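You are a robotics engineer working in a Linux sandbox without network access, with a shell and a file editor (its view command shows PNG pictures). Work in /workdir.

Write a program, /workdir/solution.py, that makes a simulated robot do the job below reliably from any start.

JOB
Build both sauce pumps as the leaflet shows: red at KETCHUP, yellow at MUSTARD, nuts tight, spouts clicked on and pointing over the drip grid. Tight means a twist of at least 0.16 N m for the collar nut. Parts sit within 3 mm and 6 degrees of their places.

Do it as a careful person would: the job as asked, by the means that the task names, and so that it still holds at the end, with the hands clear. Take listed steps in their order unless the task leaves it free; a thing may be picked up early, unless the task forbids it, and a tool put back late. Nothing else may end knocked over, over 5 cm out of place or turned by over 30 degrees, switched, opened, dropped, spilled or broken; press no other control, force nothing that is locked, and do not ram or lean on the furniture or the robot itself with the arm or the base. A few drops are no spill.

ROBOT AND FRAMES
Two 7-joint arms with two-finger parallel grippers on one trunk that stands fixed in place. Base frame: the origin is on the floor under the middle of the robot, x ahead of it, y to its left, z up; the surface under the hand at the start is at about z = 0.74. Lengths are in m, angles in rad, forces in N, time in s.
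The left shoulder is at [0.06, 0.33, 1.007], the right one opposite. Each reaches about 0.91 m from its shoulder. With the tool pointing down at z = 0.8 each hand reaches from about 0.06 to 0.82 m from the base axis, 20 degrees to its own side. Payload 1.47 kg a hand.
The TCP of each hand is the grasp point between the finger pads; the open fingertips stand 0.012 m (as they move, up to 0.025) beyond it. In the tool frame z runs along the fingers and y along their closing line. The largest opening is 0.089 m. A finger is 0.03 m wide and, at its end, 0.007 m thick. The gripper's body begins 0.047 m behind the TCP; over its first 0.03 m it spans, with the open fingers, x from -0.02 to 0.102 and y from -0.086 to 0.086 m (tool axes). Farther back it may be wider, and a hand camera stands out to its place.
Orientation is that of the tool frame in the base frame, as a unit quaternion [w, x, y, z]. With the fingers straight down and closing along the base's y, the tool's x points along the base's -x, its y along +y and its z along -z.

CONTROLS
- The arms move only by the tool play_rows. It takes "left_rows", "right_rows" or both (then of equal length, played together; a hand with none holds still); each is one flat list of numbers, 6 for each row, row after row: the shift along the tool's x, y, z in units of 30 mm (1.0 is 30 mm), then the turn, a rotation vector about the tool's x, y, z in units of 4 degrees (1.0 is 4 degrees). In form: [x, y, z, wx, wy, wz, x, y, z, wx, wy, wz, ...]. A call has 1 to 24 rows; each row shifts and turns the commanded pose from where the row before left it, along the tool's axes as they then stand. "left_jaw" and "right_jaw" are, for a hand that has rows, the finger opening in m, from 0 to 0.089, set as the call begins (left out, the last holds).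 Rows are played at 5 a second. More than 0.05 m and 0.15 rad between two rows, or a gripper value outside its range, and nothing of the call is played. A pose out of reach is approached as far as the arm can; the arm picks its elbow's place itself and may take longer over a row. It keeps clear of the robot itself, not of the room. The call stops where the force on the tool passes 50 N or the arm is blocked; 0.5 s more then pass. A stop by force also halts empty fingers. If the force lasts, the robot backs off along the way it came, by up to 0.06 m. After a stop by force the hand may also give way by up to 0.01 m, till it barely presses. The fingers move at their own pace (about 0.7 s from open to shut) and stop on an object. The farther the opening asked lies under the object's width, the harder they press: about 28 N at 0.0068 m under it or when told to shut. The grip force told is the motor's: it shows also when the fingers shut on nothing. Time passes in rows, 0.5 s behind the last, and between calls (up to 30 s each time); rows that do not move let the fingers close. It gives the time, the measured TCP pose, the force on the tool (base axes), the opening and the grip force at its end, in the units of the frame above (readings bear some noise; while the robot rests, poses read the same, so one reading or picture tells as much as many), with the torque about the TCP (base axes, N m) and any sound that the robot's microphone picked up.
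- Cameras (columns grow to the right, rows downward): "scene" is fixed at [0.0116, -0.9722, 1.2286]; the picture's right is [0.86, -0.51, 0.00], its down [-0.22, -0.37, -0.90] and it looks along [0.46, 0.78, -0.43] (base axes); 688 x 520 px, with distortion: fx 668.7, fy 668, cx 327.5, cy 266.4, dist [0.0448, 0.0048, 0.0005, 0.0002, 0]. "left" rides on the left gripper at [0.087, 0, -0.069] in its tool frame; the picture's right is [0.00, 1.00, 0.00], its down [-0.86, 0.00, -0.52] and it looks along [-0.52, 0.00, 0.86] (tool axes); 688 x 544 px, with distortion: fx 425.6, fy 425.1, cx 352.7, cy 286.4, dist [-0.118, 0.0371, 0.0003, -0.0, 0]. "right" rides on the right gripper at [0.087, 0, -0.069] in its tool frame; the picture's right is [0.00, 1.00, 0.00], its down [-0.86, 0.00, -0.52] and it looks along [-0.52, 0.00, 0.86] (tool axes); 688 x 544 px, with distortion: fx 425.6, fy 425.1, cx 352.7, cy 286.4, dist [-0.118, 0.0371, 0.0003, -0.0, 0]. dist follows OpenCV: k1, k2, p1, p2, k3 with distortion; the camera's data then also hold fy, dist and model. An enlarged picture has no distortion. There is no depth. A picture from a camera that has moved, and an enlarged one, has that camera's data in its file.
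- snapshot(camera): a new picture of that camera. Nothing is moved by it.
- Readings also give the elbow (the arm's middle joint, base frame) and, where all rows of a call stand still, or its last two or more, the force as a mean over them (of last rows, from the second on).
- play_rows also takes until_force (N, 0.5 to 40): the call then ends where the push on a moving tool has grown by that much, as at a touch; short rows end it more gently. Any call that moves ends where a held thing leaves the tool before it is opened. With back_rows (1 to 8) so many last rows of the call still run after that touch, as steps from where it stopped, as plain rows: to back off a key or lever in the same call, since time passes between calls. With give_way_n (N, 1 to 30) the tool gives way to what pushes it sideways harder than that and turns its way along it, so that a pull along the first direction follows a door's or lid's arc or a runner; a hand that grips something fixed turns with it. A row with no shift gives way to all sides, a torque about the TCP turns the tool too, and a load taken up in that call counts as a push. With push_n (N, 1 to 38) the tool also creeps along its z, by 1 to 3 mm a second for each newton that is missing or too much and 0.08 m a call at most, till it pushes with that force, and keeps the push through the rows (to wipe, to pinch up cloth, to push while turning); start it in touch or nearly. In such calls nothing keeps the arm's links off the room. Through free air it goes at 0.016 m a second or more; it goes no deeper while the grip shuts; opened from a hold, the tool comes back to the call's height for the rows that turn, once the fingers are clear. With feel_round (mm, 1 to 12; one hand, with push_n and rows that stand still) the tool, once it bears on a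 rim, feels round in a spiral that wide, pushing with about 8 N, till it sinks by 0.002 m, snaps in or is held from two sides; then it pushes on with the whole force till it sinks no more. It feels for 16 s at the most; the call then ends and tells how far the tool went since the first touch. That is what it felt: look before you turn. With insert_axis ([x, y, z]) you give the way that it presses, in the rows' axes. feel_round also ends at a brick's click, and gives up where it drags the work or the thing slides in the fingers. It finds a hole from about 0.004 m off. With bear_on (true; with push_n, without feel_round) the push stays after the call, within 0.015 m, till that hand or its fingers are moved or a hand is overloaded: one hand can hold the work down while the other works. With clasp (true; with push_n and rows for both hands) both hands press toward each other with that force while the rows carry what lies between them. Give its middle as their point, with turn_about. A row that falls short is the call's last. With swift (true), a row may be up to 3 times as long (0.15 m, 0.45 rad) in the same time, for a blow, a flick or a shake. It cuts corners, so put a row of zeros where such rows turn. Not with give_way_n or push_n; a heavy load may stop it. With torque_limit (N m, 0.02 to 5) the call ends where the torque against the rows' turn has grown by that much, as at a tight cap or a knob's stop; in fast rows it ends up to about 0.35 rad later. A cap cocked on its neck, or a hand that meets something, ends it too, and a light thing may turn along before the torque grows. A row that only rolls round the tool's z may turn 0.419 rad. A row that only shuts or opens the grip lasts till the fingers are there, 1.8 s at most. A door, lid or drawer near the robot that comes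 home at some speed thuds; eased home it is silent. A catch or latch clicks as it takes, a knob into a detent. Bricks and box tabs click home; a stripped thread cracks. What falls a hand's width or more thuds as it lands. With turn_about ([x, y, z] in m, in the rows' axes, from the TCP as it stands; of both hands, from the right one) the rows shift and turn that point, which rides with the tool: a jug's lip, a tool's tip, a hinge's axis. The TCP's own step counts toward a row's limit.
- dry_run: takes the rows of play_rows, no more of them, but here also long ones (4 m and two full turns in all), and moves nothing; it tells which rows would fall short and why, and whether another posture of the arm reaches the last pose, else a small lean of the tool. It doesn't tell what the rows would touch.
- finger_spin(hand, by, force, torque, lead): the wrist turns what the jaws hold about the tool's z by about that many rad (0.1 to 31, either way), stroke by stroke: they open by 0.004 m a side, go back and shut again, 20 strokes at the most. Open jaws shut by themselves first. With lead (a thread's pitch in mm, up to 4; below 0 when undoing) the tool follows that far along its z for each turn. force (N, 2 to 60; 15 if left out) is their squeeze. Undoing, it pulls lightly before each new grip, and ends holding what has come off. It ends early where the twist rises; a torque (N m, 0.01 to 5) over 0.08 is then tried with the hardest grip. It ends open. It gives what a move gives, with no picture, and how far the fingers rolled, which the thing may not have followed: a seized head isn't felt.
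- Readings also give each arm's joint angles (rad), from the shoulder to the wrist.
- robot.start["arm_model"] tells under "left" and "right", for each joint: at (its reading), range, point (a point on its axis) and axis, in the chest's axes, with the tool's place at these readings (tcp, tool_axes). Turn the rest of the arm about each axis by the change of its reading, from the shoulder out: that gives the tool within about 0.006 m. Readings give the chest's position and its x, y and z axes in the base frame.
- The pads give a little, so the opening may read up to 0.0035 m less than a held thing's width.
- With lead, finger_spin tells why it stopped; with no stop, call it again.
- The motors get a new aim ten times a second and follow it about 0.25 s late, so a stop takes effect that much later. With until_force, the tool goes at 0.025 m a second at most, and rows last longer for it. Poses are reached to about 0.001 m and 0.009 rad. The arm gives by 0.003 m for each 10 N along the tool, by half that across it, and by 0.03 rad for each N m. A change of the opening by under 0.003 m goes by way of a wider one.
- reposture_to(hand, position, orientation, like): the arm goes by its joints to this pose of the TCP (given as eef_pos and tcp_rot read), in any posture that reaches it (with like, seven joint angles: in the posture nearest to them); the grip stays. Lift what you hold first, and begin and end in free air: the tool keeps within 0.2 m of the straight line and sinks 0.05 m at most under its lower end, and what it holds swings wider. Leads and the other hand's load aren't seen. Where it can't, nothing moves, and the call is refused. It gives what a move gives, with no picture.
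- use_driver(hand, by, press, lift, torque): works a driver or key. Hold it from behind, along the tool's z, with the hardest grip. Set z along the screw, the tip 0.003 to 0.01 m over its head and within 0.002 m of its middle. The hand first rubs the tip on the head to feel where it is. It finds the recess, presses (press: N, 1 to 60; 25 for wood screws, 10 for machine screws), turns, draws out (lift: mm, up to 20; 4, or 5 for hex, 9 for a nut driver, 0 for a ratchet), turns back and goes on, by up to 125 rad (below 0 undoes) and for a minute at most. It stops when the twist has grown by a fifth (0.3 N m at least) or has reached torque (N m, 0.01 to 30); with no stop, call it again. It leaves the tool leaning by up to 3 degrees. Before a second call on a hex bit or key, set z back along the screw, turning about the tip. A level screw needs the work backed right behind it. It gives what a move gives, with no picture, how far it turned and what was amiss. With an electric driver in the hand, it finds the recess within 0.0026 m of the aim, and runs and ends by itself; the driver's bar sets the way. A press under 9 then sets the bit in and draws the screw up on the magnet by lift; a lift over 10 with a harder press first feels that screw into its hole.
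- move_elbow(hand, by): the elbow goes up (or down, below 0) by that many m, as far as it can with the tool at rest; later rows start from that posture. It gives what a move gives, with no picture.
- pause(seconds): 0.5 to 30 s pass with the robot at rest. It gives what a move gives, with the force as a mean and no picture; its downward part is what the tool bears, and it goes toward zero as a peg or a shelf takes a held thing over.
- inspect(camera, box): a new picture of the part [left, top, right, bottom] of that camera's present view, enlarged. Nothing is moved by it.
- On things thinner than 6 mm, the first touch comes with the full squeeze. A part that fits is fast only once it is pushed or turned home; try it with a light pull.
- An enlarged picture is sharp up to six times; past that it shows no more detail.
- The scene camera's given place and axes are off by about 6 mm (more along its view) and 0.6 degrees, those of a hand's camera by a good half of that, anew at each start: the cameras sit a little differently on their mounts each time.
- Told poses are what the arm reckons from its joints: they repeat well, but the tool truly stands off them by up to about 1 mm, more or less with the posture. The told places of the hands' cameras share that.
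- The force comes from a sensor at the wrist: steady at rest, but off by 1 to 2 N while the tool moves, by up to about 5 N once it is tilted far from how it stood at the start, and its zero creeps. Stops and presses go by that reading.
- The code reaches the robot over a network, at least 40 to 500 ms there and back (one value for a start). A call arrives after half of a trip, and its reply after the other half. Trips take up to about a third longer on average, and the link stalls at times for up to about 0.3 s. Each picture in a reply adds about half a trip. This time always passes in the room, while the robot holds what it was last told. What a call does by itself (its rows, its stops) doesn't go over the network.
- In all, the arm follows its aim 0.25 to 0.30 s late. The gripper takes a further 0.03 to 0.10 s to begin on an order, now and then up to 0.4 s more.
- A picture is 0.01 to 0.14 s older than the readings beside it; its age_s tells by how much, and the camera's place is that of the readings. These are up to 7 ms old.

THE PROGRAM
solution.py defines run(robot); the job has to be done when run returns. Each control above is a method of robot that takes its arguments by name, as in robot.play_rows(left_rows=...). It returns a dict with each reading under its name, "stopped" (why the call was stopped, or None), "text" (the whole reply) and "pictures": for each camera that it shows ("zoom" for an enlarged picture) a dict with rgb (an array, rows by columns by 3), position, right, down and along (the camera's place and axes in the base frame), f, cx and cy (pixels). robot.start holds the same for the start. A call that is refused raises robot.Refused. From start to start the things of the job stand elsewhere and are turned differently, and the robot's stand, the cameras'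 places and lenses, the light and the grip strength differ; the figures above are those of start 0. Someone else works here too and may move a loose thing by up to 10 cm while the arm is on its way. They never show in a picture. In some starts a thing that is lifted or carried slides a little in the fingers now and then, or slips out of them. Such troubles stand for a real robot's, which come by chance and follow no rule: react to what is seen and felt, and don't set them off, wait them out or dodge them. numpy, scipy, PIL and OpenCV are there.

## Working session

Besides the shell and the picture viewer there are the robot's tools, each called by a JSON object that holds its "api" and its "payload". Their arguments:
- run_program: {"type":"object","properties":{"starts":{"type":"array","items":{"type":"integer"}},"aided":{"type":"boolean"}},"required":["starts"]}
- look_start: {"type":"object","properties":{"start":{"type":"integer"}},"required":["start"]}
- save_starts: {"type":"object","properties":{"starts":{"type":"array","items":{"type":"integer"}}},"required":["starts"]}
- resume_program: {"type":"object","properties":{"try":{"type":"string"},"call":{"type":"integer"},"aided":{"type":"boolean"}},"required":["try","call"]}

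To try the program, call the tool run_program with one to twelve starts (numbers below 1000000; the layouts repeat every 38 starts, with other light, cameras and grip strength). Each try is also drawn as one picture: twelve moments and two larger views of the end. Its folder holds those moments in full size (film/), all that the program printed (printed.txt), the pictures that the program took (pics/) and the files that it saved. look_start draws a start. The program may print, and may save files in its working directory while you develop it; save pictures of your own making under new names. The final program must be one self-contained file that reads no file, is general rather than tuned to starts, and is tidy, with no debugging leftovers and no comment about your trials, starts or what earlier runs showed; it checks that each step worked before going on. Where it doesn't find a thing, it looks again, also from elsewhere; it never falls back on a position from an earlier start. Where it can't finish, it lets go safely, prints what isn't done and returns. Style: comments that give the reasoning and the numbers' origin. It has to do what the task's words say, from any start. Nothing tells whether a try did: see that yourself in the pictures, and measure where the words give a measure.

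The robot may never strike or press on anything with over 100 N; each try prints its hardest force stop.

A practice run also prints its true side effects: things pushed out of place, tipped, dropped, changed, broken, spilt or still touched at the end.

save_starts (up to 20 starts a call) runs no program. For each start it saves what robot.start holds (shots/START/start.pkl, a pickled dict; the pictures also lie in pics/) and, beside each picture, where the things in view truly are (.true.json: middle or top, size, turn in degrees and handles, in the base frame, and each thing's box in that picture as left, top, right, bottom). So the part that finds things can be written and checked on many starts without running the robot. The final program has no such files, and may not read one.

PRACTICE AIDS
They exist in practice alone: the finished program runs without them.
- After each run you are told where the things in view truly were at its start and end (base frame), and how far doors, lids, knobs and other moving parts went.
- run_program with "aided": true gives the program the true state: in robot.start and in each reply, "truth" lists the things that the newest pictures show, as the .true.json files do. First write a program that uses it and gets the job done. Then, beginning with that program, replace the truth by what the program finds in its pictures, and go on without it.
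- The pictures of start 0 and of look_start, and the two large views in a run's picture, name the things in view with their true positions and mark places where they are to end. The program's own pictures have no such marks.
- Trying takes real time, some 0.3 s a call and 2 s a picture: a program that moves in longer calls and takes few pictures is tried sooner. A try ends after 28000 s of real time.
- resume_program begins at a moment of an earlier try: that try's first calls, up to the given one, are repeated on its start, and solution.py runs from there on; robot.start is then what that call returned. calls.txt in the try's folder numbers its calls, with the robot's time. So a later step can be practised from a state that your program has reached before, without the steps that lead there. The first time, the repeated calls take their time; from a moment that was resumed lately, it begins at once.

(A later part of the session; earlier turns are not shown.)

```bash
cd /workdir && cat src/e2_fallen.py src/f_hand.py
```

```text
# ---------------------------------------------------------------- fallen parts

def all_round(kind, edges=(), flanks=(), skin=(), screens=None):
    """A part's shape with what shows only once it has fallen over."""
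    shape = copy(SHAPES[kind])
    shape.edges, shape.flanks, shape.skin = [*shape.edges, *edges], [*shape.flanks, *flanks], [*shape.skin, *skin]
    shape.solids = shape.solids[:screens]
    return shape


def helix(radius, low, high, turns):
    angles = np.linspace(0, 2 * np.pi * turns, 24 * turns)
    points = (radius * level(angles) + np.outer(np.linspace(low, high, len(angles)), UP)) * MM
    return np.c_[points, unit(np.gradient(points, axis=0))]


FALLEN = {
    'grid': SHAPES['grid'],
    'jar': all_round('jar', [circle(46, 0.5)], skin=[circle(46.4, 30), circle(30, 0)]),
    'lid': all_round('lid', [circle(47.4, 7), circle(42, 0.5), circle(39, 0.5), circle(16.8, 7)], skin=[circle(28, 7)], screens=2),
    'cylinder': all_round('cylinder', [circle(21, 93.3), circle(5.5, 0)], [drum(16, 99, 110)], [circle(15.4, 30)]),
    'ball': SHAPES['ball'],
    'spring': all_round('spring', [helix(11.3, 1, 53, 8)]),
    'plunger': all_round('plunger', [circle(12, 0.3)], [drum(12, 1, 13)], [circle(12, 7)]),
    'nut': all_round('nut', [circle(16.5, 0)], [drum(22, 1, 18)]),
    'ring': all_round('ring', [circle(6.6, 0)]),
    'spout': all_round('spout', [circle(6.3, 0)], skin=[line((20, y, 20.25), (75, y, 20.25)) for y in (-4.4, 4.4)]),
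}
# Heights over the table at which a part may come to rest: on table or tray, the stand's apron,
# rims and holders, the grid, the stand's top, or a lid.
LEDGES = np.array([2, 10, 14, 26, 66, 110]) * MM


def attitudes(kind, angle):
    """The ways in which a part may lie, about that angle apart."""
    period = PERIOD.get(kind, 2 * np.pi)
    if kind in PERIOD:  # a long part lies nearly level, rolled about its length
        rolls = spread(0.5, 2 * angle) if kind == 'grid' else spread(np.pi, np.pi / 2 / int(0.45 / angle))[1:]
        leans = [(turn([0, pitch, 0]) @ turn([roll, 0, 0]), 1) for pitch in (0, -0.14, 0.14) for roll in rolls]
    else:
        most = {'ball': 0, 'spring': np.pi / 2, 'ring': np.pi / 2}.get(kind, np.pi)  # both ends of these are alike
        leans = [(turn([tilt, 0, 0]), np.sin(tilt)) for tilt in np.linspace(0, most, 2 * int(np.ceil(most / angle / 2)) + 1)]
    return [turn(yaw * UP) @ lean for lean, share in leans
            for yaw in np.linspace(0, period, int(share * period / angle) + 1, endpoint=False)]


class Searcher:
    """Finds a part in some views, in whatever way it lies."""

    def __init__(self, bench, views, kind):
        self.bench, self.views, self.kind, self.shape = bench, views, kind, FALLEN[kind]
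        self.columns = bench.columns(spare=bench.all('leaflet'))

    def rests(self, pose, slack):
        """Whether, within that slack, the part bears on something and sinks into nothing tall."""
        points, tops = pose @ self.shape.cloud, self.columns[:, 6]
        inside, floor = sideways(points, self.columns), self.bench.floor(pose.p)
        sunk, borne = ((np.where(under, tops, floor).max(1, initial=floor) - points[:, 2]).max()
                       for under in ((inside < -slack) & (tops > TABLE + 0.017), inside < slack))
        return sunk < slack and borne > -slack

    def guesses(self, middle, half, fineness):
        """Scores and poses at which the outline fits the merged views, at most half from a middle.
        From one attitude to the next, the part's ends move by fineness."""
        shape = self.shape
        step = 0.0024 if shape.reach > 0.04 else 0.0016
        plan = Plan(self.views, middle - half - shape.reach, middle + half + shape.reach, step, news=True)
        cells = lattice(*[plan.low[k] + step * np.arange(plan.size[k]) for k in (0, 1)], [0]).reshape(*plan.size, 3)
        ground, within = np.zeros(plan.size), (np.abs(cells - middle) < half)[..., :2].all(2)
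        for column in self.columns:
            ground = np.maximum(ground, (column[6] - TABLE) * (sideways(cells, column[None])[..., 0] < 0))
        around = np.ones([2 * int(shape.reach / step) + 1] * 2, np.uint8)
        masks = np.array([cv2.dilate(np.uint8(np.abs(ground - z) < 0.0035), around) & within & (ground < z + shape.reach)
                          for z in LEDGES])
        present, found = masks.any((1, 2)), []
        for R in attitudes(self.kind, fineness / shape.reach) if present.any() else ():
            pose = Pose(-R @ shape.middle, R).at_height(TABLE - (shape.corners @ R[2]).min())
            scores = plan.score(shape, pose, LEDGES[present]) * masks[present]
            best = scores.max(0)
            found += [(best[i, j], pose.shifted(plan.point((i, j), LEDGES[present][scores[:, i, j].argmax()])))
                      for i, j in plan.peaks(best, 60 if self.kind == 'ball' else 6)]
        return sorted(found, key=lambda f: -f[0])

    def settle(self, pose, seated=False):
        """Fit a pose freely.  Gives how well the three best views agree with it, and the thing."""
        shape = self.shape
        views = self.bench.views_of(self.views, np.r_[(pose @ shape.middle)[:2], (pose @ shape.corners)[:, 2].max()])
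        if not views or not colour_of(views, shape, pose, 0.25):
            return 0.0, None
        turns = [0] * 3 if self.kind == 'ball' else [0.1, 0.1, 0.1 * (self.kind in (*PERIOD, 'spring'))]
        for _ in range(2):
            pose, shares = fit(views, shape, pose, [0.005] * 3 + turns, Pose(pose @ shape.middle, pose.R))
        colour = colour_of(views, shape, pose)
        if not colour or not (seated or self.rests(pose, 0.003)):
            return 0.0, None
        best = np.sort(shares)[-3:]
        return best.sum() / max(len(best), 1.5), Thing(self.kind, pose, colour if shape.colour == 'sauce' else None)

    def findings(self, middle, half, fineness):
        """What the best guesses settle to, as (agreement, score, thing)."""
        tried, found = [], []
        for score, pose in self.guesses(middle, half, fineness):
            mark = np.r_[pose @ self.shape.middle, 0.025 * pose.R[:, 2], 0.025 * pose.R[:, 0] * (self.kind in PERIOD)]
            if not any(np.abs(mark - other).max() < 0.004 for other in tried) and self.rests(pose, 0.006):
                tried.append(mark)
                agreement, thing = self.settle(pose)
                found += [(agreement, score, thing)] if thing else []
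            if len(found) == 40 or len(tried) == 600:
                break
        return found

    def suspects(self):
        """The four likeliest places."""
        eyes, places = np.array([view.eye for view in self.views]), []
        found = self.findings((eyes.min(0) + eyes.max(0)) / 2, np.ptp(eyes, axis=0) / 2 + 0.15, 0.012)
        for agreement, score, thing in sorted(found, key=lambda f: -f[0] - f[1]):
            if all(apart(thing.middle, place) > 0.04 for place in places):
                log(f'  suspect {thing} {agreement:.2f}/{score:.2f}', thing.pose, versus(thing)) if len(places) < 4 else 0  #DBG
                places.append(thing.middle)
        return places[:4]

    def identify(self, place):
        """The best fit near a place, as (agreement, thing).  Like rims lie close together and
        trap a fit, so the best ones are shaken, and turned end over end, and fitted again."""
        found = sorted(self.findings(place, np.full(3, 0.04), 0.006), key=lambda f: -f[0])
        chance, best = np.random.default_rng(0), (0.0, None)
        for agreement, _, thing in found[:3]:
            for attempt in range(16):
                axes = thing.pose.R
                twist = np.pi * axes[:, 0] if attempt % 8 == 7 else chance.normal(0, 0.003 / self.shape.reach, 3)
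                twist = twist + chance.uniform(-3, 3) * axes[:, 2] * (self.kind == 'spring' and attempt % 8 < 7)
                start = thing.pose.turned(twist * (self.kind != 'ball'), thing.middle).shifted(chance.normal(0, 0.0015, 3))
                agreement, thing = max((agreement, thing), self.settle(start), key=lambda f: f[0])
            best = max(best, (agreement, thing), key=lambda f: f[0])
        return best


# ---------------------------------------------------------------- the hands

# Palm, body, motor, camera, its bracket and the wrist, in the tool frame; from the task's
# figures and from pictures of one hand taken by the other.
GRIPPER = [block((-22, 22), (-53, 53), (-77, -47)), block((-34, 34), (-52, 52), (-150, -77)),
           block((-60, -28), (-22, 22), (-124, -78)), block((68, 104), (-22, 22), (-92, -47)),
           block((35, 80), (-12, 12), (-130, -80)), drum(50, -290, -150)]
UPPER_ARM, FOREARM, WRIST, WRIST_OFFSET = 0.298, 0.350, 0.2468, 0.076  # from the arm model
REACH = UPPER_ARM + FOREARM - 0.010  # a straight arm follows its rows badly
MAX_ROLL = 2.75                      # the last joint stops at 3.05 rad


def between(a, b, step=0.04):
    """Poses along the straight way from a to b, each within one row's limit of the last."""
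    spin = rotvec(b.R @ a.R.T)
    count = int(max(np.linalg.norm(b.p - a.p) / step, np.linalg.norm(spin) / 0.13)) + 1
    return [Pose(a.p + (b.p - a.p) * s, turn(spin * s) @ a.R) for s in np.arange(1, count + 1) / count]


class Hand:
    """One arm with its gripper and its camera.  pose is the measured, target the commanded one."""

    def __init__(self, robot, side):
        self.robot, self.side = robot, side
        model, chest = robot.start['arm_model'][side], np.array(robot.start['chest position'])
        self.model_joints, self.limits = np.array(model['at']), np.array(model['range'])
        self.model_pose = Pose(model['tcp'] + chest, np.array(model['tool_axes']).T)
        self.pivots, self.axes = model['point'] + chest, np.array(model['axis'])
        self.shoulder = self.pivots[0]
        self.thing = self.hold = None  # what it holds, and that thing's pose in the tool frame
        self.held_width = 0.0          # the jaws' reading on it
        self.likeness = None           # that thing's edges as they showed when it was gripped
        self.clicked = False           # whether a snap has been heard
        self.read(robot.start)
        self.target = self.pose
        self.mount = np.zeros(6)
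        self.lens = View(robot.start['pictures'][side], self.mount)
        self.camera_seat = self.pose.inverse() @ self.lens.told

    def read(self, reply):
        position, quaternion, force, moment, self.width, joints = (reply[f'{self.side}_{name}'] for name in (
            'eef_pos', 'tcp_rot', 'force', 'moment', 'gripper_width', 'joint angles'))
        self.pose = Pose(position, Rotation.from_quat(np.roll(quaternion, -1)).as_matrix())
        self.force, self.moment, self.joints = np.array(force), np.array(moment), np.array(joints)
        self.stopped = reply.get('stopped')
        self.clicked |= 'heard: snap' in reply.get('text', '')

    def call(self, control, target=None, **arguments):
        try:
            reply = getattr(self.robot, control)(**arguments)
        except self.robot.Refused as refusal:
            CALLS[0] += 1; log('REFUSED', control, refusal)  #DBG
            raise Refusal(f'the {self.side} arm refused a move: {refusal}') from refusal
        self.read(reply)
        self.target = target or self.target
        lagging = np.linalg.norm(self.pose.p - self.target.p) > 0.0025 and 'push_n' not in arguments
        if self.stopped or lagging:
            self.target = self.pose
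        trace(self, control, arguments, reply)  #DBG
        if self.has_lost_hold():
            raise Slip(f'the {self.thing} slipped out of the fingers')
        return reply

    def has_lost_hold(self):
        return self.thing and self.width < max(self.held_width / 2, self.held_width - 0.005)

    def torque_about(self, point, idle_force, idle_moment):
        """The torque about a point that has come on the tool since those readings."""
        return self.moment - idle_moment + np.cross(self.pose.p - point, self.force - idle_force)

    # What the arm can do.

    def forward(self, joints):
        """The tool's pose, and the joints' pivots and axes, at these joint angles."""
        moved, pivots, axes = Pose(), [], []
        for pivot, axis, angle in zip(self.pivots, self.axes, joints - self.model_joints):
            pivots.append(moved @ pivot)
            axes.append(moved.R @ axis)
            moved = moved @ Pose().turned(axis * angle, pivot)
        return moved @ self.model_pose, np.array(pivots), np.array(axes)

    def bearing(self, point):
        return compass(point - self.shoulder)

    def roll(self, pose):
        """About where the last joint stands in that pose."""
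        return wrap(self.bearing(pose @ (-WRIST * UP)) - pose.yaw)

    def wrist(self, pose):
        """Where the forearm ends: beside the tool's axis, on the shoulder's side."""
        point, axis = pose @ (-WRIST * UP), pose.R[:, 2]
        back = self.shoulder - point
        return point + WRIST_OFFSET * unit(back - (back @ axis) * axis)

    def stretch(self, pose):
        return np.linalg.norm(self.wrist(pose) - self.shoulder)

    def reaches(self, pose):
        ahead = pose @ (-WRIST * UP) - self.shoulder
        return (self.stretch(pose) < REACH and abs(self.roll(pose)) < MAX_ROLL
                and np.hypot(ahead[0], ahead[1]) > 0.2 and ahead[0] > 0.1)  # nearer, the elbow is fully bent

    def drawn_in(self, pose):
        """The pose, moved toward the shoulder as far as the arm's reach demands."""
        for _ in range(3):
            pose = pose.shifted(-max(self.stretch(pose) - REACH, 0) * level(self.bearing(self.wrist(pose))))
        return pose

    def posture(self, pose):
        """Joint angles for a pose, with the elbow straight up; None if there are none."""
        sense, free = self.axes[0, 2], [0, 1, 3, 4, 5, 6]
        joints = np.array([sense * self.bearing(self.wrist(pose)), 0, 0, 2.0, 0, 1.1, sense * self.roll(pose)])
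        for _ in range(40):
            now, pivots, axes = self.forward(joints)
            miss = np.r_[pose.p - now.p, 0.3 * rotvec(pose.R @ now.R.T)]
            if np.linalg.norm(miss) < 2e-4:
                return joints if (np.abs(joints - self.limits.mean(1)) < np.ptp(self.limits, axis=1) / 2).all() else None
            J = np.c_[np.cross(axes, now.p - pivots), 0.3 * axes][free].T
            change = J.T @ np.linalg.solve(J @ J.T + 1e-4 * np.eye(6), miss)
            joints[free] += change / max(1.0, np.abs(change).max() / 0.4)
        return None

    def forearm(self, pose):
        """Points along the underside of the forearm, which is about 0.1 m thick."""
        wrist = self.wrist(pose)
        back, length = unit(self.shoulder - wrist), np.linalg.norm(self.shoulder - wrist)
        cosine = min((FOREARM ** 2 + length ** 2 - UPPER_ARM ** 2) / (2 * FOREARM * length), 1.0)
        side = unit(np.cross(back, UP))
        along = turn(np.arccos(cosine) * side) @ back
        belly = [0.055 * (np.sin(a) * side - np.cos(a) * UP) for a in np.linspace(-1.5, 1.5, 7)]
        return (wrist + np.arange(-0.03, 0.25, 0.02)[:, None, None] * along + belly).reshape(-1, 3)

    # Moves.

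    def follow(self, poses, jaw=None, still=1, **options):
        """Play the poses as rows, then so many rows at rest."""
        poses = poses + (poses or [self.target])[-1:] * still
        if jaw is not None:
            options[f'{self.side}_jaw'] = float(jaw)
        for first in range(0, len(poses), 24):
            batch = poses[first:first + 24]
            steps = [a.inverse() @ b for a, b in zip([self.target] + batch, batch)]
            rows = np.ravel([np.r_[s.p / 0.03, rotvec(s.R) / np.radians(4)] for s in steps])
            self.call('play_rows', batch[-1], **{f'{self.side}_rows': rows.tolist()}, **options)
            if self.stopped:
                break

    def move(self, pose, jaw=None):
        """A straight move through free air."""
        for _ in range(2):
            self.follow([self.drawn_in(p) for p in between(self.target, pose)], jaw)
            if not self.stopped:
                return
            if 'left the tool' not in self.stopped:  # that is also told of a thing merely pressed on
                break
        raise Setback(f'the {self.side} hand was stopped: {self.stopped}')

    def lower(self, pose, force=4.0, gently=0.0):
        """Straight to that pose, or to a touch.  The force reads up to 2 N off in motion.  The arm
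        stops 0.3 s late, so it covers the first stretch, gently, at only 5 mm a second."""
        start, way = self.target, unit(pose.p - self.target.p)
        slow = np.arange(0.001, min(gently, np.linalg.norm(pose.p - start.p)), 0.001)
        poses = [start] + [start.shifted(s * way) for s in slow]
        self.follow(poses[1:] + between(poses[-1], pose, 0.005), until_force=force)
        if self.stopped:
            self.target = Pose(self.pose.p, pose.R)
        return bool(self.stopped)

    def stir(self, middle):
        """Spiral inward.  That draws a loose ring round the held part to the spiral's middle,
        if the play between the two is 1 to 2.5 mm."""
        spiral = np.linspace(0.0027, 0.001, 36)[:, None] * level(np.arange(36) * np.pi / 6)
        self.follow([middle] + [middle.shifted(s) for s in spiral] + [middle], still=4)

    def aimed(self, pose):
        """The pose to ask for, so that the held part's foot comes where that pose would put it.
        The arm lands about 0.3 mm off anew with each move, but keeps a lean of up to 9 mrad."""
        return pose.shifted((self.target.R - self.pose.R) @ self.hold.p)

    def swing(self, pose):
        """By the joints; where the arm refuses that, along the same way by rows."""
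        joints = self.posture(pose)
        if joints is None:
            raise Setback(f'the {self.side} arm has no posture for its way')
        try:
            self.call('reposture_to', pose, hand=self.side, position=pose.p.tolist(), like=joints.tolist(),
                      orientation=np.roll(Rotation.from_matrix(pose.R).as_quat(), 1).tolist())
        except Refusal:
            way = [self.target] + [self.forward(q)[0] for q in np.linspace(self.joints, joints, 12)[1:-1]] + [pose]
            self.follow(sum((between(a, b) for a, b in zip(way, way[1:])), []))
        if self.stopped and 'left the tool' not in self.stopped:
            raise Setback(f'the {self.side} hand was stopped: {self.stopped}')

    def set_jaw(self, opening):
        self.follow([], opening, still=4)

    # Pictures.

    def lens_at(self, pose):
        """The camera as it would stand with the tool in that pose."""
        self.lens.told = pose @ self.camera_seat
        self.lens.remount(self.mount)
        return self.lens

    def look(self, points=None):
        """A picture; enlarged round these points if there are any."""
        self.call('pause', seconds=0.5)  # a picture may be 0.14 s older than its camera's pose
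        if points is None:
            picture = self.robot.snapshot(camera=self.side)['pictures'][self.side]
        else:
            size, pixels = np.array(self.lens.rgb.shape[1::-1]), self.lens_at(self.pose).project(points)
            low, high = np.clip([pixels.min(0), pixels.max(0)], 0, size)
            least = 0.00018 / self.lens.pixel(points.mean(0))  # finer pixels show more than the shapes know
            half = size / 2 * np.clip(((high - low) / size).max(), min(least, 1), 1)
            middle = np.clip((low + high) / 2, half, size - half)
            box = [int(round(b)) for b in np.r_[middle - half, middle + half]]
            picture = self.robot.inspect(camera=self.side, box=box)['pictures']['zoom']
        view = View(picture, self.mount)
        view.cover(finger_solids(self.width), self.pose)
        CALLS[0] += 1; keep(self, view, picture); self.call('pause', seconds=0.5) if TRUTH and points is not None else 0  #DBG
        return view
```

```bash
cd /workdir && cat src/g_planner.py
```

```text
# ---------------------------------------------------------------- choosing grips

# tips: the fingertips' heights over the part's foot; width: what the jaws read on it;
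# openings: to get round it; shifts: how far off the pads' middle it may sit, the last being
# how far a leaning hand takes it toward the fingers' low corner; lean: the most it may be
# inserted with; headings, offsets: the hand's turn on it, and its axis along the closing line.
# Of each choice the first is the safest.
Grip = namedtuple('Grip', 'tips width openings shifts lean headings offsets', defaults=((0, 7, 11), 0.6, (0.0,), (0,)))
GRIPS = {
    'grid': Grip((9,), 32, (35,), (0, 5), 0.45, (np.pi / 2,)),       # by its three middle slats
    'jar': Grip((78,), 5.7, (30, 18), (0, 4), 0.3, (0.0,), (-43.7, 43.7)),  # by its wall: it is wider than the jaws
    'lid': Grip((12,), 46, (58, 52)),                                # by its neck
    'cylinder': Grip((99.5,), 32, (44, 38)),                         # above its flange
    'ball': Grip((2,), 16, (28, 21), (0, 7, 12)),
    'spring': Grip((35,), 22.5, (34, 29)),
    'plunger': Grip((80,), 12, (28, 20)),
    'nut': Grip((3,), 43.5, (56, 49)),
    'ring': Grip((2,), 22, (34, 27)),
    'spout': Grip((6, 15), 34, (46, 40), (0, 6), 0.45,               # with its tube between the fingers
                  (0.0, np.pi, -0.45, 0.45, np.pi - 0.45, np.pi + 0.45)),
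}
TILTS = (0.0, 0.15, -0.15, 0.3, -0.3, 0.45, -0.45, 0.6, -0.6, 0.75, 0.9)
BODY = np.concatenate([solid.cloud() for solid in GRIPPER])
# Where a fallen part can be pinched: a frame across whose z the fingers close, and the width.
CROSSWISE = turn([0, np.pi / 2, 0])
BARRELS = {
    'lid': [(Pose(), 84)],
    'cylinder': [(Pose(z * UP), 31) for z in (0.062, 0.04)],
    'spring': [(Pose(z * UP), 22.5) for z in (0.03, 0.042)],
    'plunger': [(Pose(z * UP), 12) for z in (0.062, 0.04, 0.08)],
    'nut': [(Pose(0.0095 * UP), 43.5), (Pose(0.0095 * UP, CROSSWISE), 19)],
    'ring': [(Pose(0.007 * UP), 22), (Pose(0.007 * UP, CROSSWISE), 14)],
    'spout': [(Pose(0.015 * UP), 34), (Pose([0.04, 0, 0.02025], CROSSWISE), 9.3), (Pose(0.015 * UP, CROSSWISE), 30)],
}
# A part that is let go at this lean drops onto its foot: half of the angle at which it would
# topple, and more for the lid, which is a disc.
RIGHTING = {'grid': 0.0, 'jar': 0.3, 'lid': 1.3, 'cylinder': 0.12, 'spring': 0.18, 'plunger': 0.12,
            'nut': 0.6, 'ring': 0.5, 'spout': 0.42}
BACK_OFF = Pose(-0.05 * UP)  # along the tool, till the fingers are clear of such a part

# A place is a part's pose with how far the hand must rise straight up from it.  A route takes
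# a part between two places in one grasp (the tool's pose in the part's frame), spun at each.
Place = namedtuple('Place', 'pose rise', defaults=(0.04,))
Route = namedtuple('Route', 'cost hand grasp opening first_spin last_spin')
Rescue = namedtuple('Rescue', 'hand grasp width opening release')


def spun(angle):
    return Pose(R=turn(angle * UP))


def grasps(kind, tilt):
    """The ways to hold an upright part at this tilt, as (cost, grasp, opening)."""
    grip = GRIPS[kind]
    shifts = [-np.sign(tilt) * grip.shifts[-1]] if tilt else sorted({k * s for s in grip.shifts for k in (-1, 1)})
    for tips, shift, heading, offset, opening in product(grip.tips, shifts, grip.headings, grip.offsets, grip.openings):
        height = tips + (15 + shift * np.sign(tilt)) * abs(np.sin(tilt))  # the finger is 30 mm wide
        R = aim(heading, tilt)
        grasp = Pose(height * MM * UP - R @ [shift * MM, offset * MM, fingertip(grip.width * MM)], R)
        cost = (abs(tilt) + 2 * tilt ** 2 + (0.3 if tilt else 0.05 * abs(shift)) + 0.4 * abs(np.sin(2 * heading))
                + 0.7 * grip.openings.index(opening) + 0.3 * grip.tips.index(tips))
        yield cost, grasp, opening * MM


def pinches(kind):
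    """The ways to hold a part that lies anyhow, as (cost, grasp, width, opening)."""
    grip, spins = GRIPS[kind], np.arange(24) * np.pi / 12
    for tilt in TILTS if kind in ('grid', 'jar', 'lid') else ():
        for cost, grasp, opening in grasps(kind, tilt):
            for spin in spins[::12] if kind == 'grid' else spins:
                yield 0.3 * cost, spun(spin) @ grasp, grip.width * MM, opening
    for rank, (barrel, width) in enumerate(BARRELS.get(kind, ())):
        width, cloud = width * MM, np.r_[SHAPES[kind].cloud, np.concatenate(FALLEN[kind].edges)[:, :3]]
        for spin, pitch, shift, depth in product(spins, spins, (0, -0.006, 0.006, -0.011, 0.011), (0.01, 0.004)):
            R = aim(spin, pitch)
            grasp = barrel @ Pose(-R @ [shift, 0, fingertip(width) - depth], R)
            x, y, z = (grasp.inverse() @ cloud).T  # wider sections must stay clear of the fingers
            if not ((np.abs(x) < 0.0165) & (np.abs(y) > width / 2 + 0.001) & (z < fingertip(width) + 0.001)).any():
                for cost, play in ((0, 0.016), (0.5, 0.008)):
                    yield 0.3 * rank + cost + 30 * (abs(shift) + 0.01 - depth), grasp, width, min(width + play, 0.089)


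def tilt_of(tool):
    return np.arccos(np.clip(-tool.R[2, 2], -1, 1))


def releases(kind, grasp):
    """Poses over the origin in which to let a part go, with their costs.  Best is upright, or
    leaning so that the tool stands steeper.  Else on its side or its head, for another grip."""
    shape, away = SHAPES[kind], unit(grasp.R[:, 2] * [1, 1, 0])
    options = [(share * RIGHTING[kind], 0.0, 0.6 * share ** 2) for share in (0, 0.5, 1)] + [(np.pi, 0.0, 9.0)]
    options += [(RIGHTING[kind], 0.012, 1.0)] if kind == 'lid' else [(np.pi / 2, 0.0, 4.0)]  # on edge, the lid would roll
    for lean, drop, cost in options:
        pose = Pose().turned(lean * np.cross(UP, away), shape.radius * away)
        pose = pose.shifted((drop - (pose @ shape.corners)[:, 2].min()) * UP)
        yield cost + (30 * pose.p[2] if cost == 4.0 else 0), pose


class Planner:
    """Finds poses in which an arm reaches and touches nothing.  Things count as upright
    columns, so where the hand has room it also has room to come straight down."""

    def __init__(self, bench, hands):
        self.bench, self.hands = bench, hands

    def room(self, hand, opening, part=None, place=None):
        """Gives a function: how near the hand, and what it holds, comes to anything in a pose.
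        Working at a thing, the fingers are meant to be near that and the stack that bears it."""
        things = self.bench.things
        tips = [solid.cloud() for solid in finger_solids(opening)]
        at = part and Thing(part.kind, place)
        if at:
            things = [t for t in things if t is not part] + [at]
            near = [t for t in things if t.kind in GRIPS and apart(t.pose.p, at.pose.p) < 0.012]
        else:
            near = []
            tips += [hand.hold @ hand.thing.shape.cloud] if hand.thing else []
        tips, table = np.concatenate(tips), [[0, 0, 0, 9, 9, 0, TABLE]]
        columns = np.concatenate([table] + [t.columns() for t in things])
        others = np.concatenate([table] + [t.columns() for t in things if t not in near])
        if at:  # the fingertips may come close to what it rests on
            others = others[others[:, 6] > (place @ at.shape.corners)[:, 2].min() + 0.0015]

        def measure(pose):
            fingers = gap(pose @ tips, others)
            return fingers and min(fingers, gap(pose @ BODY, columns), gap(hand.forearm(pose), columns))
        return measure

    def best_spin(self, hand, thing, place, grasp, opening, limit=np.inf):
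        """The cheapest turn of a grasp about the part's axis, as (cost, spin)."""
        options = []
        for spin in np.arange(0, 2 * np.pi - 0.01, PERIOD.get(thing.kind, np.pi / 12)):
            pose = place.pose @ spun(spin) @ grasp
            top = pose.shifted(place.rise * UP)
            if hand.reaches(pose) and hand.reaches(top):
                stretch = max(hand.stretch(pose), hand.stretch(top))
                options.append((0.1 * abs(hand.roll(pose)) + 15 * max(stretch - 0.59, 0), spin, pose))
        best, room = (limit, None), None
        for cost, spin, pose in sorted(options, key=lambda o: o[0]):
            if cost >= best[0]:
                break
            room = room or self.room(hand, opening, thing, place.pose)
            free = room(pose)
            cost += 3 * max(1 - free / 0.012, 0) ** 2
            if free > 0.0025 and cost < best[0] and hand.posture(pose) is not None:
                best = cost, spin
        return best

    def route(self, thing, start, end, lean=1.0, hands=None):
        """The cheapest route between two places (or from one, with end None); None if none is."""
        ways = [(*way, hand) for tilt in TILTS if abs(tilt) <= lean for way in grasps(thing.kind, tilt)
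                for hand in hands or self.hands]
        best = None
        for cost, grasp, opening, hand in sorted(ways, key=lambda w: w[0]):
            limit, spins = best.cost if best else np.inf, []
            for place in (start, end):
                more, spin = self.best_spin(hand, thing, place, grasp, opening, limit - cost) if place else (0, 0)
                cost, spins = cost + more, spins + [spin]
                if spin is None:
                    break
            else:
                best = Route(cost, hand, grasp, opening, *spins)
        return best

    def admits(self, hand, thing, pose, grasp, opening, margin):
        """Whether the hand can come along its axis onto a part in that pose."""
        way = [pose @ grasp @ Pose(share * BACK_OFF.p) for share in (0, 0.5, 1)]
        return (all(map(hand.reaches, way)) and min(map(self.room(hand, opening, thing, pose), way)) > margin
                and all(hand.posture(tool) is not None for tool in way[::2]))

    def rescue(self, thing):
        """The cheapest way to take a fallen part and let it go at a free spot; None if none is."""
        def clears(tool, opening, floor):
            fingers = np.concatenate([solid.corners() for solid in finger_solids(opening)])
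            return tilt_of(tool) < 1.35 and (tool @ fingers)[:, 2].min() > floor + 0.001 and (tool @ BODY)[:, 2].min() > floor + 0.008

        floor, options = (thing.pose @ thing.shape.corners)[:, 2].min(), []
        for cost, grasp, width, opening in pinches(thing.kind):
            tool = thing.pose @ grasp
            if tilt_of(tool) < 1.35 and abs(tool.R[2, 1]) < 0.6 and clears(tool, opening, floor):
                cost += tilt_of(tool) ** 2 + 2 * abs(tool.R[2, 1])
                ends = [(cost + more + 0.7 * tilt_of(pose @ grasp) ** 2, grasp, width, opening, pose)
                        for more, pose in releases(thing.kind, grasp) if clears(pose @ grasp, opening, 0)]
                options += sorted(ends, key=lambda o: o[0])[:2]
        spots = list(islice(self.spots(thing, thing.pose.p, yaws=np.arange(12) * np.pi / 6), 240))
        columns, failures = self.bench.columns(spare=[thing]), Counter()
        for cost, grasp, width, opening, release in sorted(options, key=lambda o: o[0]):
            for hand in sorted(self.hands, key=lambda h: apart(h.shoulder, thing.pose.p)):
                manner = hand, round(tilt_of(release @ grasp), 1), round(release.R[2, 2], 1)  # like ways fail alike
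                if failures[manner] < 3 and self.admits(hand, thing, thing.pose, grasp, opening, 0.003):
                    for pose in (spot.pose @ release for spot in spots):
                        if (abs(hand.roll(pose @ grasp)) < 1.2 and sideways(pose @ thing.shape.cloud, columns).min() > 0.008
                                and self.admits(hand, thing, pose, grasp, opening, 0.007)):
                            log(f'  rescue {thing} cost {cost:.2f} {hand.side} w{width * 1e3:.0f}/{opening * 1e3:.0f} tool', thing.pose @ grasp, '->', pose @ grasp, 'part', pose)  #DBG
                            return Rescue(hand, grasp, width, opening, pose)
                    failures[manner] += 1

    def can_take(self, thing):
        return self.rescue(thing) if thing.fallen else self.route(thing, Place(thing.pose), None)

    def blocker(self, thing):
        """The loose neighbour without which a hand could get at the part, if there is one."""
        loose = [t for t in self.bench.all(*GRIPS) if not t.pump and not t.fallen and t is not thing]
        for other in sorted(loose, key=lambda t: apart(t.pose.p, thing.pose.p))[:4]:
            without = Planner(Bench(t for t in self.bench.things if t is not other), self.hands)
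            if without.can_take(thing) and self.can_take(other):
                return other

    def spots(self, thing, toward, yaws=None):
        """Free places to set a thing down, the handiest first.  All that lies between the
        things on the table is table too."""
        feet = [t.pose @ t.shape.corners for t in self.bench.all('tray', 'stand')] + [[t.pose.p] for t in self.bench.things]
        hull = cv2.convexHull(np.concatenate(feet)[:, :2].astype(np.float32))
        points = lattice(np.arange(0.25, 0.85, 0.02), np.arange(-0.6, 0.6, 0.02), [TABLE])
        points = points[[cv2.pointPolygonTest(hull, tuple(p[:2]), True) > thing.shape.radius + 0.015 for p in points]]
        columns = self.bench.columns(spare=[thing])
        free = sideways(points, columns) - thing.shape.radius
        elbow_room = free[:, columns[:, 6] > TABLE + 0.03].min(1, initial=0.08)
        cost = apart(points, thing.pose.p) + apart(points, toward) - 4 * elbow_room - 4 * free.min(1, initial=0.025)
        chosen = []
        for i in np.argsort(cost):
            if free[i].min() > 0.01 and all(apart(points[i], other) > 0.05 for other in chosen):
                chosen.append(points[i])
                for yaw in np.arange(0, PERIOD.get(thing.kind, 0.1), np.pi / 4) if yaws is None else yaws:
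                    pose = Pose(points[i]).at_height(self.bench.floor(points[i])) @ spun(yaw)
                    if sideways(pose @ thing.shape.cloud, columns).min() > 0.008:
                        yield Place(pose)

    def relay(self, thing, end, later):
        """A spot and the route to it, from where the planner later can take the part to its end."""
        best = None
        for count, spot in enumerate(self.spots(thing, end.pose.p)):
            first = self.route(thing, Place(thing.pose), spot)
            second = first and later.route(thing, spot, end, GRIPS[thing.kind].lean)
            if second and (not best or first.cost + second.cost < best[0]):
                best = first.cost + second.cost, spot, first
            if count > (8 if best else 40):
                break
        return best
```

```bash
cd /workdir && cat src/h_work.py
```

```text
# ---------------------------------------------------------------- getting about and looking

class Worker:
    """Moves the hands over the bench, and keeps what is known of the bench up to date."""

    def __init__(self, robot):
        self.hands = [Hand(robot, 'right'), Hand(robot, 'left')]
        self.bench = Bench()
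        self.planner = Planner(self.bench, self.hands)
        self.parked = []
        self.first_views = []

    def park(self, hand):
        """High up at its own side, out of the other arm's way."""
        if hand not in self.parked:
            side = np.sign(hand.shoulder[1])
            self.travel(hand, Pose([0.27, 0.58 * side, 1.13], aim(0.9 * side)))
            self.parked.append(hand)

    def go(self, hand, goal, jaw=None):
        """To a pose in free air, once the other hand is out of the way."""
        for other in self.hands:
            if other is not hand:
                self.park(other)
        self.parked = [other for other in self.parked if other is not hand]
        self.travel(hand, goal, jaw)

    def travel(self, hand, goal, jaw=None):
        """Straight if the way is short and clear; else over everything by the joints, and down.
        A part is carried in short legs, each no higher than it has to be."""
        room, way = self.planner.room(hand, max(hand.width, jaw or 0)), between(hand.target, goal, 0.015)
        short = apart(hand.pose.p, goal.p) < 0.15 and abs(hand.roll(goal) - hand.roll(hand.pose)) < 0.7
        if not short or min(map(room, way)) < min(room(hand.pose), room(goal), 0.015) - 0.002:
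            last = hand.posture(hand.drawn_in(goal))
            if hand.thing and last is not None:
                for joints in np.linspace(hand.joints, last, 2 + int(apart(hand.pose.p, goal.p) / 0.15))[1:-1]:
                    self.hop(hand, hand.forward(joints)[0].at_height(hand.target.p[2]), room)
            self.hop(hand, goal, room)
        if np.linalg.norm(hand.target.p - goal.p) > 1e-4 or short or jaw:
            hand.move(goal, jaw)

    def hop(self, hand, goal, room):
        """Up to the lowest height from which the swing to over the goal is clear, and across."""
        for z in np.arange(min(hand.pose.p[2], goal.p[2]), 1.3, 0.015):
            start, end = (hand.drawn_in(p.at_height(max(z, p.p[2]))) for p in (hand.target, goal))
            first, last = hand.posture(start), hand.posture(end)
            first = hand.joints if first is None else first
            if last is not None and all(room(hand.forward(joints)[0]) > 0.028 for joints in np.linspace(first, last, 25)):
                if start.p[2] > hand.pose.p[2] + 0.002:
                    hand.move(start)
                return hand.swing(end)
        raise Setback(f'the {hand.side} hand finds no clear way')

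    def overlook(self, hand, eye, tilt=CAMERA_TILT, points=None):
        """A picture from about there, in a list that is empty if the camera can't get there."""
        room = self.planner.room(hand, hand.width)
        for z in np.arange(eye[2], 1.3, 0.04):
            for lean in (tilt, 0.35, 0.15):  # near the shoulder the wrist needs the room
                R = aim(hand.bearing(eye), lean)
                pose = hand.drawn_in(Pose(np.r_[eye[:2], z] - R @ CAMERA, R)).shifted(-0.001 * level(hand.bearing(eye)))
                if hand.reaches(pose) and room(pose) > 0.028:
                    self.go(hand, pose)
                    return [hand.look(points)]
        return []

    def survey(self, hand, height=0.45, rows=3):
        """Overlapping pictures of the hand's half of the table.  From 0.45 m the fingers
        clear everything, the leaflet included, and every spot shows in two or more."""
        ys = (-0.62, -0.14) if hand.side == 'right' else (0.5, 0.06)
        xs, views = np.linspace(0.36, 0.76, rows), []
        if hand.width < 0.08:
            self.go(hand, hand.target, 0.089)  # open fingers hide the least
        for column, y in enumerate(np.linspace(*ys, rows)):
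            for x in xs[::-1] if column % 2 else xs:
                views += self.overlook(hand, np.array([x, y, TABLE + height]))
        return views

    def look_round(self, place, half=None):
        """Pictures of a place from four sides, enlarged to half on either side of it if given."""
        hand = min(self.hands, key=lambda h: apart(h.shoulder, place) + 0.1 * (h in self.parked))
        ahead, views = level(hand.bearing(place)), []
        points = half and place + lattice([-half, half], [-half, half], [0])
        for along, across in ((1, 1), (1, -1), (-1, -1), (-1, 1)):
            eye = place + 0.075 * along * ahead + 0.085 * across * np.cross(UP, ahead) + 0.26 * UP
            views += self.overlook(hand, eye, 0.4 - 0.28 * along, points)  # the place shows above the fingers
        return views

    def calibrate(self, hand, views):
        """Look down on the nearest jar from four sides, by rolling the wrist."""
        for jar in sorted(sight_jars(views), key=lambda pose: apart(pose.p, hand.shoulder))[:2]:
            bearing, top, near = hand.bearing(jar.p), jar.p + SHAPES['jar'].height * UP, []
            for tilt in np.arange(0, 0.7, 0.05):
                lean = turn(tilt * np.cross(level(bearing), UP))
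                poses = [Pose(top + 0.1 * lean @ UP, lean @ aim(bearing + k * np.pi / 4)) for k in (-3, -1, 1, 3)]
                if hand.stretch(poses[0]) < REACH - 0.008:
                    break
            above = poses[0].shifted(0.12 * UP - 0.06 * level(bearing))
            self.go(hand, above)
            for pose in poses:
                hand.move(pose)
                near.append(hand.look())
            hand.move(Pose(above.p, hand.pose.R))
            around = np.concatenate([view.colours(jar @ SHAPES['jar'].visible(circle(58, 0), view.eye - jar.p)[:, :3])
                                     for view in near])
            jar = jar.at_height(TRAY_FLOOR if is_colour('teal', around).sum() > is_colour('pale', around).sum() else TABLE)
            far = [view for view in views if len(view.colours(top[None])) and apart(view.eye, top) < 0.3]
            mount, quality = calibrate(near, far, jar)
            log('calibrated', hand.side, jar, (mount * 1e3).round(2), round(quality, 2))  #DBG
            if quality > 0.8:
                hand.mount = mount
                for view in views:
                    view.remount(mount)
                return True
        return False

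    def take_stock(self):
        """Survey the table with both hands, calibrate their cameras and find all things."""
        views = []
        for hand in self.hands:
            for _ in range(3):
                own = self.survey(hand)
                self.bench.things = list(filter(None, [find_leaflet(views + own)]))
                if self.calibrate(hand, own):
                    break
            else:
                raise Setback(f'the {hand.side} camera could not be calibrated on a jar')
            views += own
        self.bench.things = list(filter(None, [find_leaflet(views)]))
        self.recognise(views, ['tray', *WANTED])
        self.first_views = views

    def recognise(self, views, kinds):
        """Add the missing things of these kinds that the views show upright, and give them."""
        eyes, added = np.array([view.eye for view in views]), []
        corners = eyes.min(0) - 0.2, eyes.max(0) + 0.2
        coarse, fine = Plan(views, *corners, 0.0024), Plan(views, *corners, 0.0012)
        for kind in kinds:
            count = WANTED.get(kind, 2) - len(self.bench.all(kind))
            if count > 0:
                added += self.bench.detect(coarse if kind in ('tray', 'stand', 'grid', 'jar') else fine, kind, count)
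        for thing in added: log('found', thing, thing.pose, versus(thing))  #DBG
        return added

    def find_stand(self, views):
        """Find the stand anew, as it may have been pushed aside."""
        known, self.bench.things = self.bench.things, self.bench.all('leaflet')
        found, self.bench.things = self.recognise(views, ['stand']), known
        if not self.bench.all('stand'):
            self.bench.things += found
        elif found and apart(found[0].pose @ found[0].shape.corners, self.stand.pose @ self.stand.shape.corners).max() > 0.005:
            self.shift_stand(found[0].pose)

    @property
    def stand(self):
        return self.bench.all('stand')[0]

    def shift_stand(self, pose):
        """The stand stands loose, and all that is built goes where it goes."""
        change = pose @ self.stand.pose.inverse()
        for thing in [self.stand] + [t for t in self.bench.things if t.pump]:
            thing.pose = change @ thing.pose

    def examine(self, kind, place):
        """Look closely for a part near a place; add it if it is there, and tell whether it is."""
        views = self.look_round(place, SHAPES[kind].reach + 0.03)
        for view in views: SHOTS[[s['call'] for s in SHOTS].index(view.number)].update(what='examine', kind=kind, place=place, truth=list(TRUTH))  #DBG
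        note(); checkpoint(self)  #DBG
        agreement, thing = Searcher(self.bench, views, kind).identify(place)
        log(f'  examined {kind} c{CALLS[0]} {agreement:.2f}', *((thing, thing.pose, f'{thing.pose.R[2, 2]:.2f}', versus(thing)) if thing else ()))  #DBG
        if agreement < 0.5 or thing.colour and any(t.colour == thing.colour for t in self.bench.all(kind)):
            return False
        if kind in ('spring', 'ring') and thing.pose.R[2, 2] < 0:  # both ends are alike
            thing.pose = thing.pose.turned(np.pi * thing.pose.R[:, 0], thing.middle)
        if kind not in PERIOD:  # spin it so that its y is level, as the pinches have it
            thing.pose = thing.pose @ spun(compass(thing.pose.R[2]))
        if not thing.fallen:
            upright, floor = turn(thing.pose.yaw * UP), self.bench.floor(thing.middle)
            thing.pose = Pose(thing.middle - upright @ thing.shape.middle, upright)
            thing.pose = thing.pose.at_height(floor if thing.pose.p[2] < floor + 0.0025 else thing.pose.p[2])
        self.bench.things.append(thing)
        return True

    def find(self, views):
        """Examine the places where the views may show a missing part."""
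        for kind in [kind for kind in self.bench.missing() if kind in FALLEN and views]:
            standing = self.recognise(views, [kind])
            self.bench.things = [t for t in self.bench.things if t not in standing]
            for place in [t.middle for t in standing]:
                self.examine(kind, place)
            for place in Searcher(self.bench, views, kind).suspects() if kind in self.bench.missing() else ():
                if kind in self.bench.missing():
                    self.examine(kind, place)

    def search(self, near=None):
        """Look for what is missing: for news since the first survey, then round where it was
        last and round the stand, then everywhere from lower down."""
        views = sum((self.survey(hand) for hand in sorted(self.hands, key=self.parked.count)), [])
        for view in views:
            view.earlier = next((old for old in self.first_views if np.linalg.norm(old.eye - view.eye) < 0.004), None)
        log('SEARCH', [v.number for v in views], sum(v.earlier is not None for v in views)); checkpoint(self)  #DBG
        self.find_stand(views)
        self.bench.review(views)
        self.find(views)
        for place in [t.middle for t in self.bench.all('stand')] + ([] if near is None else [np.r_[near[:2], TABLE + 0.03]]):
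            if self.bench.missing():
                self.find(self.look_round(place))
        for hand in self.hands:
            if self.bench.missing():
                self.find(self.survey(hand, 0.3, 4))

    def vantage(self, hand, R, focus, shape, pose):
        """A pose, with the axes R if it can be, from which most of a shape shows, from near by."""
        room, options = self.planner.room(hand, hand.width), []
        screens = finger_solids(hand.width)
        if hand.thing:
            screens += [Solid(hand.hold @ s.pose, s.half + 0.002, s.is_round) for s in hand.thing.shape.solids]
        whole = sum(map(len, shape.edges)) or 80
        for handicap, axes in ((0.0, R), (0.25, aim(hand.bearing(focus), 0.4))):
            for ahead, aside, distance in lattice([0.0, 0.02, 0.045], [0, -0.03, 0.03], [0.07, 0.1, 0.13, 0.17, 0.22]):
                tool = Pose(focus - axes @ [ahead, aside, distance], axes)
                if hand.reaches(tool) and room(tool) > 0.015:
                    lens = hand.lens_at(tool)
                    points = shape.outline(pose, lens.eye)[:, :3]
                    pixels = lens.project(points)
                    shown = ((pixels > 15) & (pixels < np.array(lens.rgb.shape[1::-1]) - 15)).all(1)
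                    for screen in screens:
                        shown &= ~screen.hides(tool.inverse() @ points, CAMERA)
                    options.append((shown.sum() / whole - 1.5 * distance - 5 * abs(aside) - handicap, tool))
        if not options:
            raise Setback(f'the {hand.side} hand has no room to look')
        return max(options, key=lambda option: option[0])[1]

    def measure(self, hand, thing, R, focus=None, leeway=None):
        """Look at a thing from close by and update its pose.  Tells whether it was there."""
        focus = thing.pose @ (thing.shape.height * UP) if focus is None else focus
        shape = self.bench.as_seen(thing, focus)
        self.go(hand, self.vantage(hand, R, focus, shape, thing.pose))
        outline = shape.outline(thing.pose, hand.lens_at(hand.pose).eye)[:, :3]
        view = hand.look((outline[:, None] + lattice([-0.01, 0.01], [-0.01, 0.01], [0])).reshape(-1, 3))
        if hand.thing:
            view.cover(hand.thing.shape.solids, hand.pose @ hand.hold, 0.004)
        pose = thing.pose
        # Round parts are searched finely throughout: their rims lie close enough to be mixed up.
        for half, step in ((0.0075, 0.0015), (0.0016, 0.0004)) if thing.kind in PERIOD else ((0.0075, 0.0003),):
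            yaws = spread(half / 0.08, step / 0.08) if thing.kind in PERIOD else [0.0]
            shifts = lattice(spread(half, step), spread(half, step), [0])
            pose = scan([view], shape, [pose.turned(yaw * UP, focus) for yaw in yaws], shifts, step)
        leeway = leeway or [0.01, 0.01, 0, 0, 0, 0.1 * (thing.kind in PERIOD)]
        pose, (share,) = fit([view], shape, right_slat([view], pose) if thing.kind == 'grid' else pose, leeway, Pose(focus))
        colour = colour_of([view], shape, pose, 0.3)
        log(f'  measure {thing} c{view.number} share {share:.2f} {colour}', pose, 'moved', ((pose.p - thing.pose.p) * 1e3).round(1), versus(thing, pose)); note(kind=thing.kind, pose=pose, before=thing.pose, what='measure', share=share)  #DBG
        if LENIENT and (off := truth_off(thing, thing.pose)) is not None and np.linalg.norm(off[:2]) < 0.008 and abs(off[2]) < 0.003 and (share < 0.45 or not colour or np.linalg.norm(truth_off(thing, pose)[:2]) > 0.0028):  #DBG
            log('  LENIENT', off * 1e3); thing.pose = thing.pose.shifted(off * [1, 1, 0] + [-0.0004, 0.0008, 0]); return True  #DBG
        if share < 0.45 or not colour or thing.colour not in (None, colour):
            return False
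        thing.pose = pose
        return True

    def find_held(self, hand, shape):
        """A picture of the held part, the pose in which a shape fits it there, and how well.
        On the pads the part can slide and pitch, but hardly move otherwise."""
        before, kind = hand.pose @ hand.hold, hand.thing.kind
        view = hand.look(np.concatenate([before @ solid.corners(0.008) for solid in hand.thing.shape.solids]))
        pivot, pose = hand.pose @ Pose((fingertip(hand.width) - 0.005) * UP), before
        for half, step in ((0.01, 0.001), (0.0012, 0.0003)):
            pitches = spread(half * 20, step * 20)
            shifts = lattice(spread(half, step), [0], spread(half, step)) @ pivot.R.T
            pose = scan([view], shape, [pose.turned(a * pivot.R[:, 1], pivot.p) for a in pitches], shifts, step)
        leeway = [0.005, 0.0005, 0.005, 0.01, 0.05, 0.02 * (kind in PERIOD)]
        kept, slid = (fit([view], shape, start, leeway, pivot) for start in (before, pose))
        pose, (share,) = slid if slid[1] > kept[1] + 0.1 else kept
        change = hand.pose.inverse() @ pose @ hand.hold.inverse()  #DBG
        log(f'  held {hand.thing} c{view.number} share {kept[1][0]:.2f}/{slid[1][0]:.2f} foot', (((hand.pose.inverse() @ pose).p - hand.hold.p) * 1e3).round(1), 'grip', ((change @ (hand.pose.inverse() @ pivot.p) - hand.pose.inverse() @ pivot.p) * 1e3).round(1), 'turn', np.degrees(rotvec(change.R)).round(1), 'fit', versus(hand.thing, pose), 'dead', versus(hand.thing, hand.pose @ hand.hold)); note(kind=hand.thing.kind, pose=pose, before=hand.pose @ hand.hold, what='ref' if shape is hand.thing.shape else 'gauge', share=share)  #DBG
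        return view, pose, share

    def memorise(self, hand):
        """Note how the part looks in the fingers while its pose is still known.  The ball's
        mirror images and the spring's like coils would mislead, and their seats forgive a slide."""
        hand.likeness = None
        if hand.thing.kind not in ('ball', 'spring'):
            view, pose, share = self.find_held(hand, hand.thing.shape)
            if share > 0.4:
                hand.likeness = Likeness(view, hand.thing.shape, pose, hand.pose @ hand.hold)

    def gauge(self, hand):
        """Follow a slide in the fingers, and tell of it.  Under 1.5 mm the grip is the surer."""
        if hand.likeness and len(hand.likeness.rows) > 20:
            _, pose, share = self.find_held(hand, hand.likeness)
            hold, corners = hand.pose.inverse() @ pose, hand.thing.shape.corners
            if share > 0.45 and np.abs(hold @ corners - hand.hold @ corners).max() > 0.0015:
                hand.hold = hold
                return True
        return False
```

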